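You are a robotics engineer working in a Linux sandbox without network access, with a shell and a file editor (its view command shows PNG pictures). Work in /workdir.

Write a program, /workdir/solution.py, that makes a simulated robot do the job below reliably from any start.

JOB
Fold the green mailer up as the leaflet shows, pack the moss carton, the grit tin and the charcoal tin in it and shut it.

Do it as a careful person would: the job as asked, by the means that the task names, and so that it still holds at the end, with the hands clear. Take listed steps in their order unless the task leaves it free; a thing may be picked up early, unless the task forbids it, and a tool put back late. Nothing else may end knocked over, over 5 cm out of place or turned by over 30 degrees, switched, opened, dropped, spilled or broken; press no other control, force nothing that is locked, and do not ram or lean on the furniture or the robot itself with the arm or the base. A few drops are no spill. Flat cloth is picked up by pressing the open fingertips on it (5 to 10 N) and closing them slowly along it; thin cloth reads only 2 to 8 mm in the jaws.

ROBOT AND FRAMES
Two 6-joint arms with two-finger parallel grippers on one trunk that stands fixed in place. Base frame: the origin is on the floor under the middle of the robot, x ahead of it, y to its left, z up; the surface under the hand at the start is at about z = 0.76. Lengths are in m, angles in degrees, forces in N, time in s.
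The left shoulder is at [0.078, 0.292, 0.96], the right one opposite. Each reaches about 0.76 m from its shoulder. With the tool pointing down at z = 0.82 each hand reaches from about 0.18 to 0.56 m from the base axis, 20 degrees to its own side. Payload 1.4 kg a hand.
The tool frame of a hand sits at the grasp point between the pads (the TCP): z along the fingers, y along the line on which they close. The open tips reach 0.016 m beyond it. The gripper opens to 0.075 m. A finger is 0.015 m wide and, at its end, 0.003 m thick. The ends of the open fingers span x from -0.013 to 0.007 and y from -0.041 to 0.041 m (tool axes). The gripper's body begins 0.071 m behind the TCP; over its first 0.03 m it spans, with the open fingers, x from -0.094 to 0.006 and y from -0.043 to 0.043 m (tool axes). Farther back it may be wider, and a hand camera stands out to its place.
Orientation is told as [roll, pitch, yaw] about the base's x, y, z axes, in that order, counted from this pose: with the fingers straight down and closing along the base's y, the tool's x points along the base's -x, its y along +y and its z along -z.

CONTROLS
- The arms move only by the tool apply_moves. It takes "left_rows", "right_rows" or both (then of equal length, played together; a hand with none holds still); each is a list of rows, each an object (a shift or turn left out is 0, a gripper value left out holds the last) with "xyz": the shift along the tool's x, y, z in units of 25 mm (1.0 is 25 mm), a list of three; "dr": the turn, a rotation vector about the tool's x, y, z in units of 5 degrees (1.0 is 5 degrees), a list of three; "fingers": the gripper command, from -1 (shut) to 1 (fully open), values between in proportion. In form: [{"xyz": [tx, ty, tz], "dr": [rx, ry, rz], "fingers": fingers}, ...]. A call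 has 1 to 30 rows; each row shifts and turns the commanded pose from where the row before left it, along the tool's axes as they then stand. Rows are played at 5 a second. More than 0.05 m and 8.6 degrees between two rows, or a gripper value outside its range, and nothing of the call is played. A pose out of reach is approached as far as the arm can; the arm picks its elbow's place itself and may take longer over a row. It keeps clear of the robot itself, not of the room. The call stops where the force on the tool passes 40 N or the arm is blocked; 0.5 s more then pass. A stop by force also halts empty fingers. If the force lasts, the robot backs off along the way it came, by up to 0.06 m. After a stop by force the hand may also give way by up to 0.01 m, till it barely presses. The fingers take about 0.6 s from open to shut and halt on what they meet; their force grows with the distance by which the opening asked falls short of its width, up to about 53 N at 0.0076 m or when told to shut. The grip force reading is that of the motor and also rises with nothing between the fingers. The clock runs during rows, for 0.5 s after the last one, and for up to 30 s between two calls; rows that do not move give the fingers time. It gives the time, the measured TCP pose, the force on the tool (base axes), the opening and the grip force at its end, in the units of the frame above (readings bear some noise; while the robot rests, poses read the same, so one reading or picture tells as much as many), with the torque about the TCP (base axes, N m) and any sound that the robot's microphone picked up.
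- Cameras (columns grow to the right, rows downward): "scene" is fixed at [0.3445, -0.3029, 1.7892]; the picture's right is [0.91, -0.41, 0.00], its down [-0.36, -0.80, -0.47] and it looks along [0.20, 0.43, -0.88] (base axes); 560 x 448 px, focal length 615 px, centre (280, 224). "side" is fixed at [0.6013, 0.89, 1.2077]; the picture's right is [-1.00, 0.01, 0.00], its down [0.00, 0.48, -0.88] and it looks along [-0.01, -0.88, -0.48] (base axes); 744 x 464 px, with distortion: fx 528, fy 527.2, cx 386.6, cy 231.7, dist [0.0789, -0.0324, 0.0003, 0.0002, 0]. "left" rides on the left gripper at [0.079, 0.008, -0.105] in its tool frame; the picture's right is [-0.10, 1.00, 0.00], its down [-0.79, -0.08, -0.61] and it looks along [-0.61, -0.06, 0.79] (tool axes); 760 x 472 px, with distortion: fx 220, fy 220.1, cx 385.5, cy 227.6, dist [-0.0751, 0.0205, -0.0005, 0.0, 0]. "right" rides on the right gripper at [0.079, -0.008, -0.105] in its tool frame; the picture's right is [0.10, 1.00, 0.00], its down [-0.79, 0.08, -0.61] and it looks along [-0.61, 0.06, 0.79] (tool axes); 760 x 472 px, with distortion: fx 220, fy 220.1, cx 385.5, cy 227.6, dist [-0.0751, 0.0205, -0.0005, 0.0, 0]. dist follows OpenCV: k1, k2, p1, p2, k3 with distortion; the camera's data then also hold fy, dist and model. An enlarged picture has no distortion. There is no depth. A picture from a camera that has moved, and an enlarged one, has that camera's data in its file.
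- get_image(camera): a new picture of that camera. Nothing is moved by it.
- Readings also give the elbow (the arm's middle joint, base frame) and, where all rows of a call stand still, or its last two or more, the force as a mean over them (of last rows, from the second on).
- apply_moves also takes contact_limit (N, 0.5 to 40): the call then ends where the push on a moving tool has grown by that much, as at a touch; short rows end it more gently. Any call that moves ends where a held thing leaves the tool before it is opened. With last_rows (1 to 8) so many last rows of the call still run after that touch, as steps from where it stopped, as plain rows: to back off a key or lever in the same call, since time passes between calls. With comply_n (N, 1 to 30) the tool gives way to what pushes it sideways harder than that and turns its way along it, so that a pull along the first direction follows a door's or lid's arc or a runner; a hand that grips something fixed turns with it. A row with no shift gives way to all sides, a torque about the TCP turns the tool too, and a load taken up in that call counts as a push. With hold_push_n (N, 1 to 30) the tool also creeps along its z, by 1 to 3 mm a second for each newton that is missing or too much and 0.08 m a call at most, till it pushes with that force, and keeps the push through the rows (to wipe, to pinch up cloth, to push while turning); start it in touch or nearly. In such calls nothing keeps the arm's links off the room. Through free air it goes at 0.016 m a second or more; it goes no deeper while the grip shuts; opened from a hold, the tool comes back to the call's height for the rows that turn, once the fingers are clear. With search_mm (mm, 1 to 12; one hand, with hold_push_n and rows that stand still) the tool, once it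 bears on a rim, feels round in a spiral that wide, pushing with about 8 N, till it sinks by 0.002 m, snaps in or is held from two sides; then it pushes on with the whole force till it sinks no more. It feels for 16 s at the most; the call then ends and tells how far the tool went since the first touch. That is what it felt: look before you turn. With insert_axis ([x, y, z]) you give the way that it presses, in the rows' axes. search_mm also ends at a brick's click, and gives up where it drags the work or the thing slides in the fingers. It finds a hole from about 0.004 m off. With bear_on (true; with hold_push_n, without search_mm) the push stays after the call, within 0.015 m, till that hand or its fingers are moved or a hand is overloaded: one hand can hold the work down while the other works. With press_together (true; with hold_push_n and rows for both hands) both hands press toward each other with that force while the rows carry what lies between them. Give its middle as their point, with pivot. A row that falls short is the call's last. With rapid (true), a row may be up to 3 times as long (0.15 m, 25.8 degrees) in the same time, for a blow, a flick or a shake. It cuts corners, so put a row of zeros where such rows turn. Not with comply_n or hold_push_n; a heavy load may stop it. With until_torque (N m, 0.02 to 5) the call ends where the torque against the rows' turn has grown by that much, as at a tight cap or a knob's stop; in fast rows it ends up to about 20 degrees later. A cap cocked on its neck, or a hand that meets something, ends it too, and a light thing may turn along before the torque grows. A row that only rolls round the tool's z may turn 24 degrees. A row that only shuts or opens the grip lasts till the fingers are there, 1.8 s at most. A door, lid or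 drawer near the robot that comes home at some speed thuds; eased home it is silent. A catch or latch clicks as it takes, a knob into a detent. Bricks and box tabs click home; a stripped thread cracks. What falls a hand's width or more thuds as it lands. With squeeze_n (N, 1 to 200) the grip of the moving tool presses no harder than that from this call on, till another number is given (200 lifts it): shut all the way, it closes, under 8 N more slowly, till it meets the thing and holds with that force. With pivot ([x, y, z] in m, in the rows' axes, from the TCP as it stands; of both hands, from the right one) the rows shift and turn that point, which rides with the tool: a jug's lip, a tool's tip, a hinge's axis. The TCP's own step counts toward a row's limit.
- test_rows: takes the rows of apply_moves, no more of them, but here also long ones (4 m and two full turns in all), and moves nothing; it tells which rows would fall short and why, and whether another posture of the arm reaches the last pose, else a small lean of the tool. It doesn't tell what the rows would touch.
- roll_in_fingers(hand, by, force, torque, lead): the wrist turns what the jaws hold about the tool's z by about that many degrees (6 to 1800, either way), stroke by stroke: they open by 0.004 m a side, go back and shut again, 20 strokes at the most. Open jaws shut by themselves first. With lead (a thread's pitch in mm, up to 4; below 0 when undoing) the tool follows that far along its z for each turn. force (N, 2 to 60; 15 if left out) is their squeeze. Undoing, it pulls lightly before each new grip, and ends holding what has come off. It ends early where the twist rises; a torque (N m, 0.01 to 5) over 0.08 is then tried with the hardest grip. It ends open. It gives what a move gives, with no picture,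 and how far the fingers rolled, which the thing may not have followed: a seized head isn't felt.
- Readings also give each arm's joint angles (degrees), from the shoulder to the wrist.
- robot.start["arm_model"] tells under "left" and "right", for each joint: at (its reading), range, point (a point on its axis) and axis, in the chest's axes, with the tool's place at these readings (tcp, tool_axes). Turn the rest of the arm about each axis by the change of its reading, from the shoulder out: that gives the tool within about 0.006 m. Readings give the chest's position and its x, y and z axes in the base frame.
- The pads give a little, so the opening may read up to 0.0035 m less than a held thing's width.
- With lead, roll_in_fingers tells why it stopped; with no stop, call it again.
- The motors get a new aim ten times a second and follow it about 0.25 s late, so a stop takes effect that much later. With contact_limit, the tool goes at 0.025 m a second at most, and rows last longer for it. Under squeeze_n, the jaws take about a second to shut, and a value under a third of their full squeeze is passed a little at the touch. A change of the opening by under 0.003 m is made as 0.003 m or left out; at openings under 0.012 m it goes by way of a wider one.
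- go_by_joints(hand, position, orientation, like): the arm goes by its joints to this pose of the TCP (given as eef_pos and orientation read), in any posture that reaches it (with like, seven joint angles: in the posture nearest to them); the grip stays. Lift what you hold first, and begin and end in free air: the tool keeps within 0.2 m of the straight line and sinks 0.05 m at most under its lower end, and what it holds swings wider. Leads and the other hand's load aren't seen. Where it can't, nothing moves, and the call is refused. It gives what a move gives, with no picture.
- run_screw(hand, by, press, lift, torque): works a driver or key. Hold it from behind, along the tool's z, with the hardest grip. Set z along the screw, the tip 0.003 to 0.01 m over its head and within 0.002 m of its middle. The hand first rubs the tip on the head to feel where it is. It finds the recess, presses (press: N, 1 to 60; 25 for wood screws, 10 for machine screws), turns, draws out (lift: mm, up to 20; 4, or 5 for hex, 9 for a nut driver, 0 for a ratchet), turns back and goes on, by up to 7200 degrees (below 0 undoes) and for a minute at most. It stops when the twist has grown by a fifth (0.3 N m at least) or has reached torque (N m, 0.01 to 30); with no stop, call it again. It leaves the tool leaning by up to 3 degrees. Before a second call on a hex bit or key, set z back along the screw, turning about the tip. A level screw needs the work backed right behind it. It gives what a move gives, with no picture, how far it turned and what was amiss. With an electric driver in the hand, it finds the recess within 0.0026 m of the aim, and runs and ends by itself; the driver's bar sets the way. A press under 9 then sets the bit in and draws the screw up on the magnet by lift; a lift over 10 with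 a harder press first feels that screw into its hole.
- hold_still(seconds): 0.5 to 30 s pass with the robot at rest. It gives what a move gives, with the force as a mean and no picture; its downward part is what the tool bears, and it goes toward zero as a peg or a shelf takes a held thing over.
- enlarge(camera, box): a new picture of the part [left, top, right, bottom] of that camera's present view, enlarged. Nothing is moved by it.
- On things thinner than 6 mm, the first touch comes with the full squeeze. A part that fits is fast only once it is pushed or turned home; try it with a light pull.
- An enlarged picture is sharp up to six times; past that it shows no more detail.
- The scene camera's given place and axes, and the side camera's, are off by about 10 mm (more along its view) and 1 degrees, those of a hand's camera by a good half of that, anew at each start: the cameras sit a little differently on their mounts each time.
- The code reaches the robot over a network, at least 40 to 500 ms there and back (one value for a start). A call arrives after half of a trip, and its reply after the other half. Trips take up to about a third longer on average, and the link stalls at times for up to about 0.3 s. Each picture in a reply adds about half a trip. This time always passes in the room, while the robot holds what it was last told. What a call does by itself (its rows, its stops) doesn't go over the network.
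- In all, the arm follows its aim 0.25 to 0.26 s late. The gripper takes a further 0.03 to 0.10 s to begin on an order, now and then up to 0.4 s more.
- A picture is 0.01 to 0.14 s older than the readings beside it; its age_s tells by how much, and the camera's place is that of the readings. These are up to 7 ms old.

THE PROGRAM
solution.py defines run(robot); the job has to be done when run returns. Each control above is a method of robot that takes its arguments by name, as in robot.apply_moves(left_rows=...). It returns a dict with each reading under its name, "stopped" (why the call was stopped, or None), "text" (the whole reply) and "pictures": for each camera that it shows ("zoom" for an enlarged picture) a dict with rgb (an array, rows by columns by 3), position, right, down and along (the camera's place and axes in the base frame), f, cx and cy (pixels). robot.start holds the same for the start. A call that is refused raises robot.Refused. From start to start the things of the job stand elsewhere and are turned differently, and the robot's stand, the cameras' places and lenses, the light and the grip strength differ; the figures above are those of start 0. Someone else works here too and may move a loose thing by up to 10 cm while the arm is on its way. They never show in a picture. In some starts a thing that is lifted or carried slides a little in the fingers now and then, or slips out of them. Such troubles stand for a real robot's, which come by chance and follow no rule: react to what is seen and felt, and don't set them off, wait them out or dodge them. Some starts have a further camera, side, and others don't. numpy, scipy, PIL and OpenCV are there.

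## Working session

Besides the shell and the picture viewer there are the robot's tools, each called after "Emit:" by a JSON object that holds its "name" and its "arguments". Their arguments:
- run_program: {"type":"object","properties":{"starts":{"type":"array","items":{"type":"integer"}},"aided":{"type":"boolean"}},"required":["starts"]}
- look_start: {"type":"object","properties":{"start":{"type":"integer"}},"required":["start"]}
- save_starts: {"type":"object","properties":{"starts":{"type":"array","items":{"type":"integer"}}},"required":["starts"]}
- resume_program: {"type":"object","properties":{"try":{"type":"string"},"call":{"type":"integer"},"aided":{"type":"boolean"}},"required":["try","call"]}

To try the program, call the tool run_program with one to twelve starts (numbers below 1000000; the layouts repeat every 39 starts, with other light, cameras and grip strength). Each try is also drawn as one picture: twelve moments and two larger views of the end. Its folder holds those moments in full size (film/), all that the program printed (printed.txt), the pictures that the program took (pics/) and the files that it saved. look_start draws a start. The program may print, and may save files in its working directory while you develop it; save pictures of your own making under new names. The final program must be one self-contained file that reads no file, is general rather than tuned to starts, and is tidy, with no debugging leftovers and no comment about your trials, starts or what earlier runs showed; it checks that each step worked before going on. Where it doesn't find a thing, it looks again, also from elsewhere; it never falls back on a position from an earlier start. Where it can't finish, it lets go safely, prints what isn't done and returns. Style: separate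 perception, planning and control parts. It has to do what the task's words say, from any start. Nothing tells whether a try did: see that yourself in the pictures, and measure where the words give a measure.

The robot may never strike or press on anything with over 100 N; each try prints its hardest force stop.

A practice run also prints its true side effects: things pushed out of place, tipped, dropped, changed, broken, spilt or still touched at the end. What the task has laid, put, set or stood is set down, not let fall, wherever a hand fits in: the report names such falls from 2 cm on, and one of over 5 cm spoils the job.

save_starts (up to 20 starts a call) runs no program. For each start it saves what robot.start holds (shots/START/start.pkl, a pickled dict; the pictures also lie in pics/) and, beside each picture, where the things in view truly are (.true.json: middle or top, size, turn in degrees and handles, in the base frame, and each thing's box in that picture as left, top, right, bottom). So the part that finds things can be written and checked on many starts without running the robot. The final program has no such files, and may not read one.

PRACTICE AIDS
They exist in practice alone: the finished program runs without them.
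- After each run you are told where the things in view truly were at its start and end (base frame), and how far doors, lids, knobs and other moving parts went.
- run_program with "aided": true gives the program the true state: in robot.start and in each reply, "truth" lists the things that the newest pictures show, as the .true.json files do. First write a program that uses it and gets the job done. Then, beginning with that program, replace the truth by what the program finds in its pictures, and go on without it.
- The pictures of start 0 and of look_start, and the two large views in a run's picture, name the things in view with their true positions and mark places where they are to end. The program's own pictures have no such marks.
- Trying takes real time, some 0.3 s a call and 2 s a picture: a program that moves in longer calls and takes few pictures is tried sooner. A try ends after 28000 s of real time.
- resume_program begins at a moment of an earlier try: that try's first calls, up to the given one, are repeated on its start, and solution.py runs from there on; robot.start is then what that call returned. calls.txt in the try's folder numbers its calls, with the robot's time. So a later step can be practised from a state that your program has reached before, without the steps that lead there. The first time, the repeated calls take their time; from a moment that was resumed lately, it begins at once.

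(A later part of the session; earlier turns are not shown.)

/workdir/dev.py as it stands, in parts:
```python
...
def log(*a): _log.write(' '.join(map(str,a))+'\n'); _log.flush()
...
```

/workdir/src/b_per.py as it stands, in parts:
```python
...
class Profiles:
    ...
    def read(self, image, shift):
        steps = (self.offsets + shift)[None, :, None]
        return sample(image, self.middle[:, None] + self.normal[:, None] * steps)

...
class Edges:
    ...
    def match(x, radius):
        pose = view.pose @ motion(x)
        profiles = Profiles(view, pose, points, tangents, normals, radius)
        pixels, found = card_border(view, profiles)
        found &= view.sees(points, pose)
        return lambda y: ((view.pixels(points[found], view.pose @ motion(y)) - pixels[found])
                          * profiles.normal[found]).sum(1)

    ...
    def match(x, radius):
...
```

```bash
cd /workdir; ./lg 065_start1 236 320; echo ------; ./lg 065_start4 219 296
```

```text
237 405s LOOK ag0.84 [402 51] 10 e1.3/-0.4 mv0 FR=90 BA=58 lfe=98(92) lbe=87 rbe=91
== turn the right front ear in 237 405s
239 run r [-41 -55 27] e[-1 -2 -2] P[-0.3 1.7 -0.9] op 0.0
240 run r [-41 -55 27] e[-3 -1 -4] P[-0.4 0.9 -0.3] op 0.0
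242 run r [-20 -109 27] e[-2 2 1] P[-0.4 -1.5 1.3] op 0.0
245 421s LOOK ag0.82 [402 52] 10 e1.4/-0.4 mv0 FR=90 BA=58 lfe=98(92) lbe=88 rfe=93 rbe=90
== raise the right side wall 245 421s
246 tilt l [-60 45 37] e[1 -1 1] P[0.7 -1.0 -3.0] op 2.3
248 tilt l [-60 45 37] e[1 -1 -1] P[-0.9 1.2 5.0] op 2.3
249 raise_side r [0 -194 -61] e[-2 1 -4] P[-0.6 -1.2 1.3] op 0.0
250 tilt l [-60 45 37] e[1 1 2] P[0.3 -0.9 -1.9] op 2.3
251 bear_down l [-60 45 37] e[2 0 2] P[-0.1 -0.6 -14] op 2.3
252 raise_side r [0 -175 55] e[1 0 0] P[-0.3 -0.6 1.0] op 0.0
253 tilt l [-56 45 38] e[2 0 1] P[-0.6 0.5 1.8] op 2.3
254 bear_down l [-56 45 38] e[4 -1 2] P[-0.4 -0.2 -12] op 2.3
257 445s LOOK ag0.76 [404 52] 11 e1.1/0.2 mv3 FR=90 BA=60 lfe=99(92) lbe=87 rfe=93 rbe=91 ro=46
== lock the right inner wall 257 445s
260 roll_over r [20 -56 70] e[-1 0 4] P[2.4 0.9 -6] op 44.1 | box [0.9 -0.5] 0 FR=89 BA=60 lfe=92 lbe=87 rfe=92 rbe=98 ro=90 rt=60 ri=33
261 let_go l [-56 45 38] e[1 -1 1] P[-0.4 0.5 1.9] op 2.3
263 let_go l [-55 45 87] e[0 1 -3] P[-0.3 0.5 1.6] op 32.4
266 462s LOOK ag0.86 [404 52] 11 e0.7/0.4 mv1 FR=90 BA=60 lfe=93 lbe=87 rfe=90 rbe=97 ro=91 rt=63(60) ri=31
270 467s LOOK ag0.87 [404 52] 11 e1.0/0.4 mv0 FR=89 BA=60 lfe=92? lbe=88 rfe=90 rbe=97 ro=91 rt=64(60) ri=31
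271 grip l [45 92 49] e[1 -1 2] P[0.3 -0.1 -2.0] op 32.4
273 run l [21 91 35] e[8 -3 8] P[-0.7 -0.3 0.0] op 2.0
274 bear_down l [21 91 35] e[8 -5 8] P[-0.8 0.0 -8] op 2.0
277 476s LOOK ag0.56 [409 53] 10 e1.9/-0.3 mv8 TILT2 FR=84? BA=91? lfe=93 lbe=88(92) rfe=90 rbe=96(90) ro=91 rt=66 ri=32
279 roll_over r [20 -72 22] e[6 0 7] P[1.9 -0.8 -3.8] op 26.9 | box [-1.1 0.9] 1 lfe=92 lbe=90 rfe=92 rbe=90 ro=90.1 rt=67.1 ri=96.4 rw=-2
281 latch r [20 -90 16] e[4 2 10] P[1.8 0.4 -3.3] op 8.6 | box [-1.1 0.9] 1 lfe=92 lbe=91 rfe=90 rbe=90 ro=90.0 rt=68.4 ri=111.6 rw=-2
283 latch r [-39 -91 70] e[6 4 4] P[-1.0 -0.7 -20] op 9.0 | box [-1.1 0.9] 1 BA=91 lfe=92 lbe=91 rfe=90 rbe=90 ro=90.0 rt=68.3 ri=111.7
285 latch r [-39 -91 70] e[4 6 3] P[-0.8 -1.3 -24] op 14.0 | box [-1.1 0.9] 1 BA=91 lfe=92 lbe=91 rfe=90 rbe=90 ro=89.6 rt=71.1 ri=103.5
STOP 286 row 6 (right hand): the held thing left the tool; the commanded pose is now the measured one ('l', [1.0, -1.0], [-0.0, -8.0]) ('r', [-1.0, 1.0, 1.0], [0.0, 0.0])
288 latch r [-39 -91 70] e[3 1 1] P[-0.7 -0.1 0.0] op 12.1 | box [-1.1 0.9] 1 BA=91 lfe=92 lbe=91 rfe=90 rbe=90 ro=89.8 rt=67.4 ri=109.4
290 latch r [-39 -91 70] e[3 0 1] P[-0.9 -0.0 0.2] op 8.6 | box [-1.1 0.9] 1 BA=91 lfe=92 lbe=91 rfe=90 rbe=90 ro=90.1 rt=68.0 ri=112.0
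292 latch r [-39 -91 70] e[3 2 3] P[-1.2 -1.0 -22] op 8.6 | box [-1.1 0.9] 1 BA=91 lfe=92 lbe=91 rfe=90 rbe=90 ro=90.0 rt=68.1 ri=111.9
294 latch r [-39 -91 70] e[4 4 3] P[-1.0 -1.3 -24] op 12.5 | box [-1.1 0.9] 1 BA=91 lfe=92 lbe=91 rfe=90 rbe=90 ro=89.7 rt=69.6 ri=106.8
296 latch r [-39 -91 70] e[3 1 1] P[-0.9 -0.2 0.4] op 12.9 | box [-1.2 -0.1] 1 BA=91 lfe=92 lbe=91 rfe=90 rbe=90 ro=89.8 rt=69.4 ri=107.1
298 latch r [-39 -91 70] e[2 2 0] P[-0.3 0.0 -0.8] op 8.6 | box [-1.1 0.9] 1 BA=91 lfe=92 lbe=91 rfe=90 rbe=90 ro=90.0 rt=69.1 ri=111.0
300 latch r [-39 -91 70] e[4 3 3] P[-0.8 -1.0 -23] op 8.6 | box [-1.2 -0.1] 1 BA=91 lfe=92 lbe=91 rfe=90 rbe=90 ro=90.0 rt=69.0 ri=111.1
302 latch r [-39 -91 70] e[3 4 3] P[-0.0 -1.1 -25] op 12.9 | box [-1.2 -0.1] 1 BA=91 lfe=92 lbe=91 rfe=90 rbe=90 ro=89.7 rt=69.7 ri=106.9
304 latch r [-39 -91 70] e[2 2 1] P[0.4 0.0 -1.0] op 12.9 | box [-1.2 -0.1] 1 BA=91 lfe=92 lbe=91 rfe=90 rbe=90 ro=89.8 rt=69.3 ri=107.1
306 latch r [-39 -91 70] e[2 1 1] P[0.8 0.5 -1.4] op 8.6 | box [-1.1 0.9] 1 BA=91 lfe=92 lbe=91 rfe=90 rbe=90 ro=90.0 rt=69.2 ri=110.9
308 latch r [-39 -91 70] e[2 2 3] P[-0.9 -1.1 -23] op 9.0 | box [-1.1 0.9] 1 BA=91 lfe=92 lbe=91 rfe=90 rbe=90 ro=90.0 rt=69.2 ri=110.8
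310 latch r [-39 -91 70] e[3 4 3] P[-1.0 -1.6 -23] op 14.0 | box [-1.1 0.9] 1 BA=91 lfe=92 lbe=91 rfe=90 rbe=90 ro=89.6 rt=71.3 ri=103.1
312 latch r [-39 -91 70] e[2 2 1] P[0.1 -0.4 0.1] op 12.5 | box [-1.1 0.9] 1 BA=91 lfe=92 lbe=91 rfe=90 rbe=90 ro=89.8 rt=69.5 ri=106.7
314 latch r [-39 -91 70] e[1 1 0] P[0.3 0.0 -0.6] op 8.6 | box [-1.1 0.9] 1 BA=91 lfe=92 lbe=91 rfe=90 rbe=90 ro=90.0 rt=68.5 ri=111.6
316 latch r [20 -90 16] e[2 3 2] P[-0.4 -0.5 0.7] op 30.4 | box [-1.1 0.9] 1 BA=91 lfe=92 lbe=91 rfe=90 rbe=90 ro=89.3 rt=64.8 ri=101.2
318 roll_over r [20 -90 86] e[-4 -2 -7] P[-1.1 -0.2 2.4] op 30.4 | box [-1.2 -0.1] 1 lfe=92 lbe=91 rfe=88 rbe=89 ro=63 rt=41 ri=68
FAILED 318 Trouble('the tabs have not clicked into their slots') ['roll_over']
RECOVER 318
319 ease l [18 89 40] e[-1 2 -1] P[-0.5 -0.2 0.9] op 2.0
------
220 503s LOOK ag0.87 [421 44] 10 e1.4/-0.4 mv1 FR=90 BA=63 lfe=92 lbe=89 rfe=93 rbe=88 rt=3
== raise the right side wall 220 503s
221 tilt l [-60 45 37] e[0 2 1] P[1.2 -2.0 -4.8] op 2.3
223 tilt l [-60 45 37] e[0 2 -1] P[-0.8 0.5 3.7] op 2.3
224 raise_side r [0 -194 -61] e[-3 0 -3] P[0.3 0.3 0.0] op 0.0
225 tilt l [-60 45 37] e[-1 3 1] P[0.2 -0.7 -1.4] op 2.3
226 bear_down l [-60 45 37] e[0 4 2] P[0.1 -1.1 -14] op 2.3
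227 raise_side r [0 -175 55] e[-1 0 1] P[-0.0 -0.4 0.8] op 0.0
228 tilt l [-57 45 37] e[0 2 1] P[-0.2 -0.0 1.0] op 2.3
229 bear_down l [-57 45 37] e[1 1 2] P[-0.2 -0.4 -12] op 2.3
232 534s LOOK ag0.80 [420 44] 11 e1.3/-0.1 mv1 FR=90 BA=63 lfe=91 lbe=89 rfe=93 rbe=88 ro=39 rt=9(14) ri=4
== lock the right inner wall 232 534s
235 roll_over r [20 -56 70] e[-2 -1 2] P[2.7 1.1 -6] op 41.7 | box [-1.3 -0.4] 0 FR=90 BA=63 lfe=91 lbe=89 rfe=93 rbe=99 ro=90 rt=62 ri=32
236 let_go l [-57 45 37] e[0 2 0] P[-0.0 -0.4 0.0] op 2.3
238 let_go l [-54 45 87] e[-3 2 -3] P[-0.2 0.9 2.8] op 32.4
241 556s LOOK ag0.86 [420 44] 11 e1.1/0.0 mv1 FR=85 BA=63 lfe=91 lbe=89 rfe=91 rbe=98 ro=91 rt=64 ri=31
245 563s LOOK ag0.83 [419 44] 11 e0.6/-0.1 mv1 FR=85 BA=62 lfe=91? lbe=90 li=3? rfe=93 rbe=98 ro=92 rt=62 ri=31
246 grip l [42 91 48] e[0 2 4] P[0.4 -0.2 -1.4] op 32.4
248 run l [21 91 35] e[5 -1 6] P[-0.7 -0.3 1.5] op 2.0
249 bear_down l [21 91 35] e[5 -2 7] P[-1.1 0.2 -7] op 2.0
252 576s LOOK ag0.71 [424 46] 10 e0.4/-0.4 mv5 TILT1 FR=84? BA=91? lfe=93 lbe=91 rfe=92 rbe=98(90) ro=92 rt=66 ri=29
254 roll_over r [20 -72 22] e[7 1 11] P[2.2 -0.8 -5.0] op 27.3 | box [-0.5 0.2] 0 lfe=91 lbe=90 rfe=92 rbe=90 ro=89.9 rt=69.1 ri=90.9
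256 latch r [20 -90 16] e[6 1 12] P[1.5 0.3 -3.1] op 8.6 | box [-0.5 0.2] 0 lfe=91 lbe=90 rfe=90 rbe=90 ro=90.0 rt=69.6 ri=110.5
258 latch r [-39 -90 70] e[7 2 3] P[-2.4 -0.0 -21] op 9.4 | box [-0.5 0.2] 0 BA=91 lfe=91 lbe=90 rfe=90 rbe=90 ro=90.0 rt=69.1 ri=110.9
260 latch r [-39 -90 70] e[6 2 4] P[-2.8 -0.7 -24] op 13.7 | box [-0.5 0.2] 0 BA=91 lfe=91 lbe=90 rfe=90 rbe=90 ro=89.7 rt=70.6 ri=104.4
262 latch r [-39 -90 70] e[4 3 0] P[-3.3 -1.3 3.2] op 13.3 | box [-0.5 0.2] 0 BA=91 lfe=91 lbe=90 rfe=90 rbe=90 ro=89.6 rt=70.3 ri=105.0
264 latch r [-39 -90 70] e[3 1 0] P[-2.0 -0.5 1.6] op 8.6 | box [-1.5 0.4] 0 BA=91 lfe=91 lbe=91 rfe=90 rbe=90 ro=90.0 rt=68.0 ri=112.1
266 latch r [-39 -90 70] e[5 1 3] P[-2.4 -0.3 -23] op 9.4 | box [-1.5 0.4] 0 BA=91 lfe=91 lbe=91 rfe=90 rbe=90 ro=90.0 rt=69.0 ri=111.0
268 latch r [-39 -90 70] e[5 3 3] P[-2.4 -0.7 -25] op 13.7 | box [-1.5 0.4] 0 BA=91 lfe=91 lbe=91 rfe=90 rbe=90 ro=89.7 rt=70.6 ri=104.4
270 latch r [-39 -90 70] e[3 3 -1] P[-1.7 -0.9 1.5] op 12.9 | box [-1.5 0.4] 0 BA=91 lfe=91 lbe=91 rfe=90 rbe=90 ro=89.7 rt=69.5 ri=106.6
272 latch r [-39 -90 70] e[3 1 0] P[-1.2 -0.2 0.8] op 8.6 | box [-1.5 0.4] 0 BA=91 lfe=91 lbe=91 rfe=90 rbe=90 ro=90.0 rt=69.2 ri=110.9
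274 latch r [-39 -90 70] e[4 2 3] P[-1.8 -0.3 -25] op 9.0 | box [-1.5 0.4] 0 BA=91 lfe=91 lbe=91 rfe=90 rbe=90 ro=90.0 rt=69.3 ri=110.7
276 latch r [-39 -90 70] e[5 3 3] P[-2.4 -0.8 -24] op 14.8 | box [-1.5 0.4] 0 BA=91 lfe=91 lbe=91 rfe=90 rbe=90 ro=89.5 rt=72.1 ri=101.5
STOP 277 row 7 (right hand): the held thing left the tool; the commanded pose is now the measured one ('l', [0.0, 1.0], [-0.0, -8.0]) ('r', [0.0, 0.0], [0.0, 0.0])
279 latch r [-39 -90 70] e[2 2 0] P[-0.8 -0.3 0.5] op 12.5 | box [-1.5 0.4] 0 BA=91 lfe=91 lbe=91 rfe=90 rbe=90 ro=89.8 rt=68.0 ri=108.6
281 latch r [-39 -90 70] e[2 1 0] P[-0.8 -0.0 0.3] op 8.6 | box [-1.5 0.4] 0 BA=91 lfe=91 lbe=91 rfe=90 rbe=90 ro=90.0 rt=68.3 ri=111.8
283 latch r [-39 -90 70] e[4 1 3] P[-1.6 -0.0 -25] op 9.0 | box [-1.5 0.4] 0 BA=91 lfe=91 lbe=91 rfe=90 rbe=90 ro=90.0 rt=69.2 ri=110.8
285 latch r [-39 -90 70] e[4 2 3] P[-2.0 -0.6 -25] op 15.2 | box [-1.5 0.4] 0 BA=91 lfe=91 lbe=91 rfe=89 rbe=90 ro=89.4 rt=72.5 ri=100.8
STOP 286 row 7 (right hand): the held thing left the tool; the commanded pose is now the measured one ('l', [1.0, 1.0, -0.0], [-0.0, -8.0]) ('r', [0.0, -0.0], [0.0, 0.0])
288 latch r [-39 -90 70] e[2 2 0] P[-0.7 -0.3 0.5] op 12.5 | box [-1.7 -0.6] 0 BA=91 lfe=91 lbe=91 rfe=90 rbe=90 ro=89.9 rt=67.1 ri=109.7
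290 latch r [-39 -90 70] e[2 0 0] P[-1.1 -0.2 1.0] op 8.6 | box [-1.5 0.4] -1 BA=91 lfe=91 lbe=91 rfe=90 rbe=90 ro=90.1 rt=67.8 ri=112.2
292 latch r [20 -90 16] e[2 1 1] P[0.1 0.0 -0.6] op 29.6 | box [-1.7 -0.6] -1 BA=91 lfe=91 lbe=91 rfe=90 rbe=90 ro=89.3 rt=65.9 ri=102.6
294 roll_over r [20 -90 86] e[-5 -1 -8] P[0.4 -0.0 0.5] op 29.6 | box [-1.7 -0.6] -1 lfe=91 lbe=91 rfe=88 rbe=88 ro=62 rt=42 ri=68 rw=-2
FAILED 294 Trouble('the tabs have not clicked into their slots') ['roll_over']
RECOVER 294
295 ease l [20 87 40] e[0 2 -1] P[-0.6 0.0 0.6] op 2.0
```

```bash
cd /workdir; ./lg 065_start15 251 352; cat dev.py
```

```text
252 451s LOOK ag0.88 [416 204] 1 e0.5/0.1 mv0 FR=90 BA=60 lfe=91 lbe=87 rfe=88 rbe=89
== raise the right side wall 252 451s
253 tilt l [-60 45 37] e[1 1 1] P[0.7 -1.2 -3.6] op 2.2
255 tilt l [-60 45 37] e[0 2 -1] P[-0.4 0.1 2.9] op 2.2
256 raise_side r [0 -194 -61] e[-3 0 2] P[0.1 -0.8 0.3] op 0.0
257 tilt l [-60 45 37] e[2 -1 2] P[0.7 -1.0 -4.4] op 2.2
258 bear_down l [-60 45 37] e[3 0 1] P[-0.1 -0.2 -12] op 2.2
259 raise_side r [0 -175 55] e[1 2 -2] P[-0.0 -0.9 1.1] op 0.0
260 tilt l [-57 45 37] e[1 0 1] P[0.0 -0.3 -1.0] op 2.2
261 bear_down l [-57 45 37] e[2 1 2] P[0.0 -0.8 -14] op 2.2
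264 473s LOOK ag0.81 [416 202] 1 e0.9/0.1 mv2 FR=90 BA=61 lfe=91 lbe=87 li=3? rfe=88 rbe=89 ro=41 rt=5(11) ri=7(1)
== lock the right inner wall 264 473s
267 roll_over r [20 -56 70] e[-1 -3 5] P[1.7 1.4 -6] op 44.2 | box [-0.4 -0.9] 0 FR=90 BA=60 lfe=93 lbe=87 rfe=90 rbe=98 ro=90 rt=62 ri=29
268 let_go l [-57 45 37] e[1 0 1] P[0.1 -0.4 -1.6] op 2.2
270 let_go l [-56 45 87] e[-1 0 -4] P[-0.2 0.6 1.9] op 32.3
273 489s LOOK ag0.86 [416 202] 1 e0.8/0.2 mv0 FR=91 BA=61 lfe=93 lbe=87 li=3? rfe=91 rbe=98 ro=91 rt=63 ri=29
277 494s LOOK ag0.84 [415 202] 1 e1.2/0.1 mv1 FR=91 BA=60 lfe=93? lbe=88 li=3? rfe=91 rbe=98 ro=91 rt=64 ri=28
278 grip l [44 92 49] e[0 -1 0] P[0.1 0.3 -0.7] op 32.3
280 run l [21 91 35] e[8 0 5] P[-4.2 0.3 6] op 2.0
281 bear_down l [21 91 35] e[9 0 6] P[-3.2 0.1 -3.9] op 2.0
284 504s LOOK ag0.66 [418 206] -2 e1.5/0.4 mv9 TILT2 FR=88? BA=91? lfe=92 lbe=90 rfe=89 rbe=98(90) ro=91 rt=70 ri=28(31)
286 roll_over r [20 -72 22] e[9 3 16] P[0.4 -0.9 -4.0] op 27.5 | box [-1.6 0.2] 2 lfe=93 lbe=92 rfe=90 rbe=90 ro=89 rt=72 ri=82
288 latch r [20 -90 16] e[6 2 16] P[0.2 0.6 -2.3] op 8.6 | box [-1.6 -0.8] 2 lfe=93 lbe=91 rfe=90 rbe=90 ro=89.7 rt=77.1 ri=103.2
290 latch r [-39 -93 70] e[5 2 3] P[-1.9 -0.5 -22] op 9.5 | box [-1.6 -0.8] 2 BA=90 lfe=93 lbe=91 rfe=90 rbe=90 ro=89.7 rt=83.6 ri=96.8
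292 latch r [-39 -93 70] e[2 2 -1] P[-1.6 -0.9 0.5] op 12.1 | box [-1.6 -0.8] 2 BA=90 lfe=93 lbe=91 rfe=90 rbe=90 ro=90.3 rt=83.7 ri=95.6
294 latch r [20 -90 16] e[1 1 1] P[-0.1 0.1 -1.1] op 30.1 | box [-1.6 -0.8] 2 BA=90 lfe=93 lbe=91 rfe=90 rbe=90 ro=89.6 rt=83.7 ri=95.6
296 roll_over r [20 -90 86] e[-2 -2 -5] P[-0.2 0.0 0.3] op 30.1 | box [-1.6 -0.8] 2 lfe=93 lbe=91 rfe=90 rbe=90 ro=89.6 rt=83.7 ri=95.6
298 let_go l [21 91 35] e[4 1 3] P[0.3 -0.1 -1.7] op 2.0
300 let_go l [18 91 84] e[-2 0 -4] P[-2.4 0.2 3.1] op 31.9
304 534s LOOK ag0.78 [416 205] 0 e0.7/0.1 mv6 FR=88 BA=90 lfe=93 lbe=89
== raise the left side wall 304 534s
308 540s LOOK ag0.83 [416 206] 0 e1.4/0.0 mv1 FR=88 BA=90 lfe=93 lbe=90? li=3? rt=90(84) ri=90(96)
309 grip r [0 -90 32] e[1 0 4] P[0.1 0.1 -0.2] op 40.0
311 run r [0 -90 32] e[3 7 3] P[0.6 -0.2 -2.1] op 8.6
312 run r [0 -90 32] e[5 11 7] P[1.0 -0.3 -3.2] op 8.6
313 run r [0 -90 32] e[8 14 10] P[1.5 -0.3 -4.1] op 8.6
317 551s LOOK ag0.55 [395 122] 0 e1.3/0.4 mv7 TILT3 FR=88 BA=90 lfe=92 lbe=86? li=3? rt=90(84) ri=90(97)
319 tilt r [0 -90 32] e[3 5 2] P[0.3 -0.3 -1.3] op 8.6
320 raise_side l [0 194 -58] e[-2 0 -4] P[0.4 -0.9 -0.2] op 0.0
321 tilt r [0 -90 32] e[1 2 3] P[-1.0 -0.8 1.9] op 8.6
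322 bear_down r [0 -90 32] e[2 3 4] P[-0.3 -0.3 -13] op 8.6
323 raise_side l [0 175 55] e[1 -2 1] P[-0.3 1.2 0.3] op 0.0
326 570s LOOK ag0.69 [396 117] -1 e0.6/-0.2 mv7 FR=89 BA=90? lfe=92 lbe=89? lo=39 lt=3(6) li=5 rt=90(84) ri=90(96)
== lock the left inner wall 326 570s
327 bear_down r [0 -90 32] e[2 2 4] P[-0.4 -0.3 -13] op 8.8
330 roll_over l [20 56 70] e[-2 1 -2] P[0.5 -0.0 -3.1] op 43.6 | box [0.2 -0.5] 0 lfe=93 lbe=90 lo=90 lt=88 li=12
333 585s LOOK ag0.66 [396 116] -1 e0.9/-0.2 mv1 FR=89? BA=89? lfe=90(93) lbe=90 lo=90 lt=68(88) li=35(12) rt=90(84) ri=90(97)
335 roll_over l [20 72 22] e[3 0 4] P[2.0 1.3 -4.2] op 27.1 | box [0.1 0] 0 BA=90 lfe=89 lbe=90 lo=89 lt=98 li=63
337 latch l [20 90 16] e[4 -1 8] P[3.5 -0.3 -6] op 8.4 | box [1.1 -1] -1 lfe=90 lbe=90 lo=89.9 lt=73.7 li=106.5
339 latch l [-39 90 70] e[5 -1 1] P[-1.8 0.0 -20] op 9.2 | box [1.1 -1] -1 lfe=90 lbe=90 lo=89.7 lt=81.7 li=98.7
341 latch l [-39 90 70] e[-1 0 2] P[2.3 -0.4 -3.2] op 12.5 | box [1.1 -1] -1 lfe=90 lbe=90 lo=89.6 lt=81.7 li=97.6
343 latch l [20 90 16] e[-1 1 3] P[2.2 -0.2 -2.3] op 29.7 | box [1.1 -1] -1 lfe=90 lbe=90 lo=89.6 lt=81.7 li=97.6
345 roll_over l [20 90 86] e[-2 0 -2] P[0.3 0.1 0.2] op 29.7 | box [1.1 -1] -1 lfe=90 lbe=90 lo=89.6 lt=81.7 li=97.6
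347 let_go r [0 -90 32] e[1 1 3] P[0.6 0.3 -1.2] op 8.8
349 let_go r [0 -90 82] e[0 -1 -2] P[-0.3 -0.0 0.4] op 39.6


# ---- dev hooks ----
import pickle,io,base64,zlib,traceback,time
np.set_printoptions(suppress=True,linewidth=220,precision=1)
_log=open('log.txt','a')
def log(*a): _log.write(' '.join(map(str,a))+'\n'); _log.flush()
SHORT={'front wall':'front','back wall':'back','lid':'lid','tuck flap':'tuck'}
for _h in SIDE:
    for _a,_b in (('front ear',)*2,('back ear',)*2,('outer wall','outer'),('wall top','top'),('inner wall','inner'),('lid wing','wing')): SHORT[f'{_h} {_a}']=f'{_h} {_b}'
def ab(n): return ''.join(w[0] for w in n.split()) if ' ' in n else n[:2].upper()
def show(A): return ' '.join(('%s=%.1f' if n in('lid','back') and A.get('lid',0)>70 or n[-3:] in('ter','top','ner') and A.get(n.split()[0]+' inner',0)>85 else '%s=%.0f')%(ab(n),a) for n,a in A.items() if abs(a)>=1.5)
class Spy:
    def __init__(s,r,n=0): s.r=r; s.n=n; s.start=r.start; s.Refused=r.Refused; s.truth={}; s.t=0; s.pic=None; s.note(r.start)
    def note(s,x):
        for t in x.get('truth',[]): s.truth[t['name']]=t
        s.t=x.get('time_s',s.t)
        if x.get('pictures'): s.pic=list(x['pictures'].values())[0]
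    def __getattr__(s,name):
        def f(**k):
            x=getattr(s.r,name)(**k); s.n+=1; s.note(x)
            if name in('apply_moves','hold_still'):
                for k2 in x:
                    if k2 not in('text','pictures','truth','stopped','time_s') and not k2.startswith(('left','right','chest','stopped')): log('   KEY',s.n,k2,x[k2])
                for l in x['text'].split('\n'):
                    if not l.startswith(('left_','right_','time_s','chest','left joints','right joints')): log('   TXT',s.n,l[:200])
            return x
        return f
class Pk(pickle.Pickler):
    def persistent_id(s,o):
        if isinstance(o,Spy): return '@robot'
        if isinstance(o,type) and globals().get(o.__name__) is o: return o.__name__
class Un(pickle.Unpickler):
    def persistent_load(s,p): return s.robot if p=='@robot' else globals()[p]
FAILS=[]; DONE=[]
_send=Hands.send
def send(s,**k):
    r=_send(s,**k)
    if r: log('   STOP',s.robot.n,r[:150],*[(h[0],np.round(s.reading[h+'_wrist_force']).tolist(),s.push[h].round().tolist()) for h in SIDE])
    return r
Hands.send=send
_anchor=Hands.anchor
def anchor(s,h,p):
    d=difference(s.aim[h],s.read_pose(h)); _anchor(s,h,p); log('   anchor',s.robot.n,h[0],d[:3]*1000,d[3:],s.reading['stopped'] or '')
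Hands.anchor=anchor
_follow=Hands.follow
def follow(s,*st,**k):
    try: _follow(s,*st,**k)
    finally:
        for x in st:
            w=x.ways[-1]; B=inverse((w.mailer or JOB.mailer).pose); fn=[f.name for f in traceback.extract_stack()][-3:-1]
            tr=''
            if PEEK and fn[-1] in PEEK:
                s.robot.truth={}; JOB.close_up(JOB.mailer.at(20,0,50),80); m,miss,t=JOB.true_mailer()
                tr='| box %s %.0f %s'%((B@m.pose)[:2,3]*1000,yaw_of(B@m.pose),show({n:a for n,a in m.angles.items() if ab(n) not in miss and not any(n in side_parts(h) for h in JOB.latched)}))
            log('   %d %s %s'%(s.robot.n,fn[-1],x.hand[0]),np.round(carry(B,w.place)*1000).astype(int),'err',rotate(B,s.tip(x.hand,w.point)-carry(x.poses[-1],w.point))*1000,'P',rotate(B,s.force(x.hand,w.point)),'op %.1f'%(1000*s.width(x.hand)),tr)
Hands.follow=follow
_sight=sight_mailer
def sight_mailer(views,expected,spreads,ranges):
    r=_sight(views,expected,spreads,ranges); m,miss,t=JOB.true_mailer()
    pickle.dump(dict(call=JOB.hands.robot.n,views=[(v.tag,v.pose,v.blockers) for v in views],truth=(m.pose,m.angles),expected=(expected.pose,expected.angles),got=(r.mailer.pose,r.mailer.angles),spreads=spreads,ranges=ranges,missing=miss),open('looks.pkl','ab'))
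    return r
_view=Hands.view
def view(s,c,box=None):
    v=_view(s,c,box); v.tag=(s.robot.n,c if box is None else 'zoom'); return v
Hands.view=view
_locate=locate_good
def locate_good(views,name,pose,room,mailer):
    p,q=_locate(views,name,pose,room,mailer); t=JOB.hands.robot.truth.get(name); I=inverse(mailer.pose)
    log('    good',name[:4],len(views),'q%.2f'%q,np.round(carry(I,p[:3,3])[:2]*1000),'%.0f'%wrap(yaw_of(I@p),180),*(['err',(p[:2,3]-carry(JOB.gauge,t['centre'])[:2])*1000,'%.0f'%wrap(yaw_of(p)-t['yaw'],180),'z%.0f'%(1000*(t['foot_top_z'][0]-TABLE)),t['tilt']] if t else []))
    return p,q
class DevJob(Job):
    gauge=np.eye(4)
    def true_mailer(s):
        R=s.hands.robot; t=R.truth.get('green mailer')
        pose=s.gauge@on_table(*t['centre'][:2],t['yaw']+90) if t else s.mailer.pose
        A={SHORT[n[13:]]:t['now'] for n,t in R.truth.items() if n[13:] in SHORT and 'now' in t}
        return Mailer(pose,s.mailer.angles|A),[ab(n) for n in s.mailer.angles if n not in A],t
    def survey(s):
        R=s.hands.robot; Job.survey(s); t=R.truth.get('green mailer')
        if t: s.gauge=s.mailer.pose@inverse(on_table(*t['centre'][:2],t['yaw']+90)); log('  gauge',difference(on_table(*t['centre'][:2],t['yaw']+90),s.mailer.pose)*[1e3,1e3,1e3,1,1,1],'table %.3f %.3f'%(s.room.front,s.room.left))
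    def look(s,*a):
        R=s.hands.robot; R.truth={}; e=s.mailer
        try: s.last=0; s.last=Job.look(s,*a)
        finally:
            m,miss,t=s.true_mailer(); d=difference(m.pose,s.mailer.pose); A=s.mailer.angles
            E=' '.join('%s=%.0f%s'%(ab(n),A[n],'?' if ab(n) in miss else '(%.0f)'%m.angles[n] if abs(m.angles[n]-A[n])>3 else '') for n in A if (abs(A[n])>3 or abs(m.angles[n])>3) and not(any(n in side_parts(h) for h in s.latched) and abs(m.angles[n]-A[n])<4))
            log('%d %.0fs LOOK ag%.2f'%(R.n,R.t,s.last),np.round(s.mailer.pose[:2,3]*1000).astype(int),'%.0f'%yaw_of(s.mailer.pose),'e%.1f/%.1f'%(norm(d[:2])*1000,d[5]) if t else 'e?','mv%.0f'%(s.mailer.distance(e.pose)*1000),'TILT%s'%t['tilt'] if t and t['tilt'] else '',E)
    def recover(s): log('  RECOVER',s.hands.robot.n); Job.recover(s)
    def attempt(s,step):
        R=s.hands.robot; s.hands.reading={k:v for k,v in s.hands.reading.items() if k not in('pictures','truth')}
        if R.t>LIMIT or step.goal.startswith(LAST) or len(FAILS)>3 or DONE.count(step.goal)>3: raise Over
        DONE.append(step.goal)
        if CKPT:
            V=s.views; s.views=[]; k=vars(s.scene).copy()
            for n in('excess','greenness','light'): setattr(s.scene,n,None)
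            s.scene.rgb=np.zeros(s.scene.rgb.shape,bool)
            with open(f'ck_{R.n}.pkl','wb') as f: Pk(f).dump((s,R.n))
            vars(s.scene).update(k); s.views=V
        log('==',step.goal,R.n,'%.0fs'%R.t,'real %.0f'%(time.time()-T0)); act=step.action
        def action():
            try: act()
            except Trouble as e: FAILS.append(e); log('FAILED',R.n,repr(e)[:160],[f.name for f in traceback.extract_tb(e.__traceback__)][1:]); raise
        return Job.attempt(s,step._replace(action=action))
_Job=Job
def run(robot):
    global JOB,T0,print
    spy=Spy(robot); T0=time.time(); print=lambda *a:None
    if CHECK:
        u=Un(io.BytesIO(zlib.decompress(base64.b64decode(CHECK)))); u.robot=spy; JOB,spy.n=u.load(); JOB.hands.reading=robot.start
    else: JOB=DevJob(spy)
    try: JOB.work(); JOB.release(); log('DONE',spy.n,'%.0fs'%spy.t,'real %.0f'%(time.time()-T0))
    except Over: log('OVER',spy.n,'%.0fs'%spy.t,'real %.0f'%(time.time()-T0))
    except Exception as e: log('GAVE UP',repr(e) if isinstance(e,Trouble) else traceback.format_exc()[-900:])
```

```bash
cd /workdir; ls runs | awk -F_ '{print $1}' | uniq -c | tail -14; python3 - <<'P'
import glob,re
for f in sorted(glob.glob('runs/06[0-5]*/log.txt')):
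    L=open(f).read().split('\n'); out=[]
    for i,l in enumerate(L):
        if l.startswith('== lock'): out.append('\n  '+l[3:18])
        m=re.match(r'\s+(\d+) (roll_over|latch) (\w) \[([^\]]*)\] err \[([^\]]*)\] P \[([^\]]*)\] op ([\d.]+)(.*)',l)
        if m:
            h=m[3]; t=re.search(h+r't=([\d.]+)',m[8]); n=re.search(h+r'i=([\d.]+)',m[8])
            z=float(m[6].split()[2])
            if t and n and (m[2]=='latch' or float(m[7])<29): out.append('%.0f/%.0f%s'%(float(t[1]),float(n[1]),'*' if z<-12 else ''))
        if 'KEY' in l and 'click' in l: out.append('CLICK%d'%l.count('click'))
    if out: print(f.split('/')[1],' '.join(out)[:900])
P
```

```text
      1 051
      1 052
      1 053
      1 054
      1 055
      1 056
      1 057
      1 058
      1 059
      5 061
      6 062
      1 063
      8 064
     10 065
064_start1 
  lock the right  55/2 54/2 54/2 54/2* 54/2* 54/2 54/2* 54/2* 54/2 54/2 54/2* 54/2 54/2* 54/2* 54/2 54/2* 54/2* 54/2 54/2* 54/2* 54/2 54/2
064_start20 
  lock the right  77/81 70/110 69/108 70/107* 70/107* 70/107 70/107* 70/109* 69/107 70/107 70/107* 69/107 70/107* 70/109* 69/107 70/107* 70/107* 69/107 70/107* 70/109* 69/109 67/99 
  lock the right  4/124 28/133 56/123 
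  lock the right  
  lock the right  
  lock the right  
  lock the right 
064_start4 
  lock the right  
  lock the right 
064_start7 
  lock the right  57/3 56/2 56/2 56/2* 56/2* 56/2 56/2* 56/2* 56/2 56/2 56/2* 56/2 56/2* 56/2* 56/2 56/2* 56/2 
  lock the right  146/9 81/3 81/3 80/3
064_start9 
  lock the right  77/83 70/110 69/106 70/106* 70/106* 70/107 70/106* 70/106* 69/107 70/107 70/107* 69/107 70/107* 70/106* 70/107 70/107* 70/106* 70/107 70/107* 70/107* 70/108 67/100 
  lock the right  32/87* 40/79 38/80 40/78 
  lock the right  51/65* 43/74 42/75 40/78 
  lock the right  36/82 44/74 42/76 40/77 
  lock the right  48/70* 37/82 37/82* 41/77 
  lock the right  46/71* 46/72* 46/72* 45/73
065_start0 
  lock the right  73/62 72/101 71/103
065_start1 
  lock the right  67/96 68/112 68/112* 71/104* 67/109 68/112 68/112* 70/107* 69/107 69/111 69/111* 70/107* 69/107 69/111 69/111* 71/103* 70/107 68/112 65/101 
  lock the right  42/75* 59/55 60/54 
  lock the right  38/78* 62/52 55/60* 
  lock the right  41/75* 55/62 55/62
065_start11 
  lock the right  72/88 70/110 75/105 
  lock the right  73/106 74/106 79/102* CLICK2 91/89* 91/89 90/89 
  lock the left i 98/61 72/108 CLICK2 82/98* 83/97 83/97
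065_start12 
  lock the right  70/77 69/111 69/111* 70/106
065_start15 
  lock the right  72/82 77/103 CLICK2 84/97* 84/96 84/96 
  lock the left i 98/63 74/106 CLICK2 82/99* 82/98 82/98
065_start19 
  lock the right  67/97 69/112 68/112* 70/109* 69/107 69/111 69/111* 72/101* 68/108 68/112 69/111* 72/101* 69/108 69/111 70/111* 70/107* 70/107 69/111 66/100 
  lock the right  43/73* 58/57 58/56 
  lock the right  43/73* 58/58 58/57 
  lock the right  43/73 55/60 56/59
065_start20 
  lock the right  98/63 71/109 CLICK2 82/99* 82/97 82/97 
  lock the left i 98/63 90/75 70/110 CLICK2 86/94* 86/93 86/93
065_start4 
  lock the right  69/91 70/110 69/111* 71/104* 70/105 68/112 69/111* 71/104* 70/107 69/111 69/111* 72/102* 68/109 68/112 69/111* 72/101* 67/110 68/112 66/103 
  lock the right  41/75* 61/54 61/53 
  lock the right  45/72* 60/56 61/54 
  lock the right  45/72* 60/56 61/55
065_start6 
  lock the right  
  lock the right  70/93 70/110 76/105* CLICK2 90/90* 90/90 89/90 
  lock the left i 98/62 88/77 69/111 CLICK2 82/99* 82/97 82/97
065_start7 
  lock the right  69/92 70/110 69/111* 71/104* 68/112 68/112 68/112* 70/105* 70/106 69/111 69/111* 71/104* 68/110 68/112 69/111* 70/105* 67/110 67/113 64/104 
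  lock the right  40/77* 62/52 63/51 
  lock the right  43/72* 56/59 56/58
```

```bash
cd /workdir; ls runs/065_start1/pics | sed -n 1,400p | tr '\n' ' ' | cut -c1-3000; cat mont.py; sed -n 1,140p src/a_geo.py | grep -n "PANELS\|panel\|PALM" 
```

```text
000_left.json 000_left.png 000_right.json 000_right.png 000_scene.json 000_scene.png 000_side.json 000_side.png 006_scene.json 006_scene.png 009_left.json 009_left.png 011_left.json 011_left.png 014_left.json 014_left.png 017_left.json 017_left.png 019_left.json 019_left.png 022_left.json 022_left.png 024_scene.json 024_scene.png 026_right.json 026_right.png 029_right.json 029_right.png 031_right.json 031_right.png 034_right.json 034_right.png 036_right.json 036_right.png 039_right.json 039_right.png 042_scene.json 042_scene.png 043_zoom.json 043_zoom.png 044_left.json 044_left.png 045_right.json 045_right.png 046_scene.json 046_scene.png 047_right.json 047_right.png 049_zoom.json 049_zoom.png 051_left.json 051_left.png 052_right.json 052_right.png 058_zoom.json 058_zoom.png 059_left.json 059_left.png 060_right.json 060_right.png 063_zoom.json 063_zoom.png 064_left.json 064_left.png 065_right.json 065_right.png 069_zoom.json 069_zoom.png 070_left.json 070_left.png 071_right.json 071_right.png 073_zoom.json 073_zoom.png 074_left.json 074_left.png 076_right.json 076_right.png 079_zoom.json 079_zoom.png 080_left.json 080_left.png 081_right.json 081_right.png 088_zoom.json 088_zoom.png 089_left.json 089_left.png 090_right.json 090_right.png 092_zoom.json 092_zoom.png 093_left.json 093_left.png 094_right.json 094_right.png 097_zoom.json 097_zoom.png 098_left.json 098_left.png 099_right.json 099_right.png 102_zoom.json 102_zoom.png 103_left.json 103_left.png 104_right.json 104_right.png 120_zoom.json 120_zoom.png 121_left.json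 121_left.png 123_right.json 123_right.png 129_zoom.json 129_zoom.png 130_left.json 130_left.png 131_right.json 131_right.png 133_zoom.json 133_zoom.png 134_left.json 134_left.png 135_right.json 135_right.png 144_zoom.json 144_zoom.png 145_left.json 145_left.png 146_right.json 146_right.png 149_zoom.json 149_zoom.png 150_left.json 150_left.png 151_right.json 151_right.png 153_zoom.json 153_zoom.png 154_left.json 154_left.png 155_right.json 155_right.png 169_zoom.json 169_zoom.png 170_left.json 170_left.png 171_right.json 171_right.png 175_zoom.json 175_zoom.png 176_left.json 176_left.png 177_right.json 177_right.png 181_zoom.json 181_zoom.png 182_left.json 182_left.png 183_right.json 183_right.png 186_zoom.json 186_zoom.png 187_left.json 187_left.png 188_right.json 188_right.png 196_zoom.json 196_zoom.png 197_left.json 197_left.png 198_right.json 198_right.png 204_zoom.json 204_zoom.png 205_left.json 205_left.png 206_right.json 206_right.png 211_zoom.json 211_zoom.png 212_left.json 212_left.png 213_right.json 213_right.png 216_zoom.json 216_zoom.png 217_left.json 217_left.png 218_right.json 218_right.png 223_zoom.json 223_zoom.png 224_left.json 224_left.png 225_right.json 225_right.png 232_zoom.json 232_zoom.png 233_left.json 233_left.png 234_right.json 234_right.png 241_zoom.json 241_zoom.png 242_left.json 242_left.png 243_right.json 243_right.png 249_zoom.json 249_zoom.png 250_left.json 250_left.png 251_right.json 251_right.png 
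import sys,cv2,numpy as np,os
# usage: mont.py out cols width files...
def mont(out,cols,w,files,crop=None):
    ims=[]
    for f in files:
        im=cv2.imread(f)
        if crop: im=im[crop[1]:crop[3],crop[0]:crop[2]]
        im=cv2.resize(im,(w,int(w*im.shape[0]/im.shape[1])),interpolation=cv2.INTER_AREA if w<im.shape[1] else cv2.INTER_CUBIC)
        cv2.putText(im,os.path.basename(f)[:-4],(4,16),0,0.55,(0,255,255),2); ims.append(im)
    h=max(i.shape[0] for i in ims)
    ims=[np.pad(i,((0,h-i.shape[0]),(0,0),(0,0))) for i in ims]
    while len(ims)%cols: ims.append(np.zeros_like(ims[0]))
    cv2.imwrite(out,np.vstack([np.hstack(ims[i:i+cols]) for i in range(0,len(ims),cols)]))
if __name__=='__main__': mont(sys.argv[1],int(sys.argv[2]),int(sys.argv[3]),sys.argv[4:])
139:PALM = mm(6, 0, -63)
```

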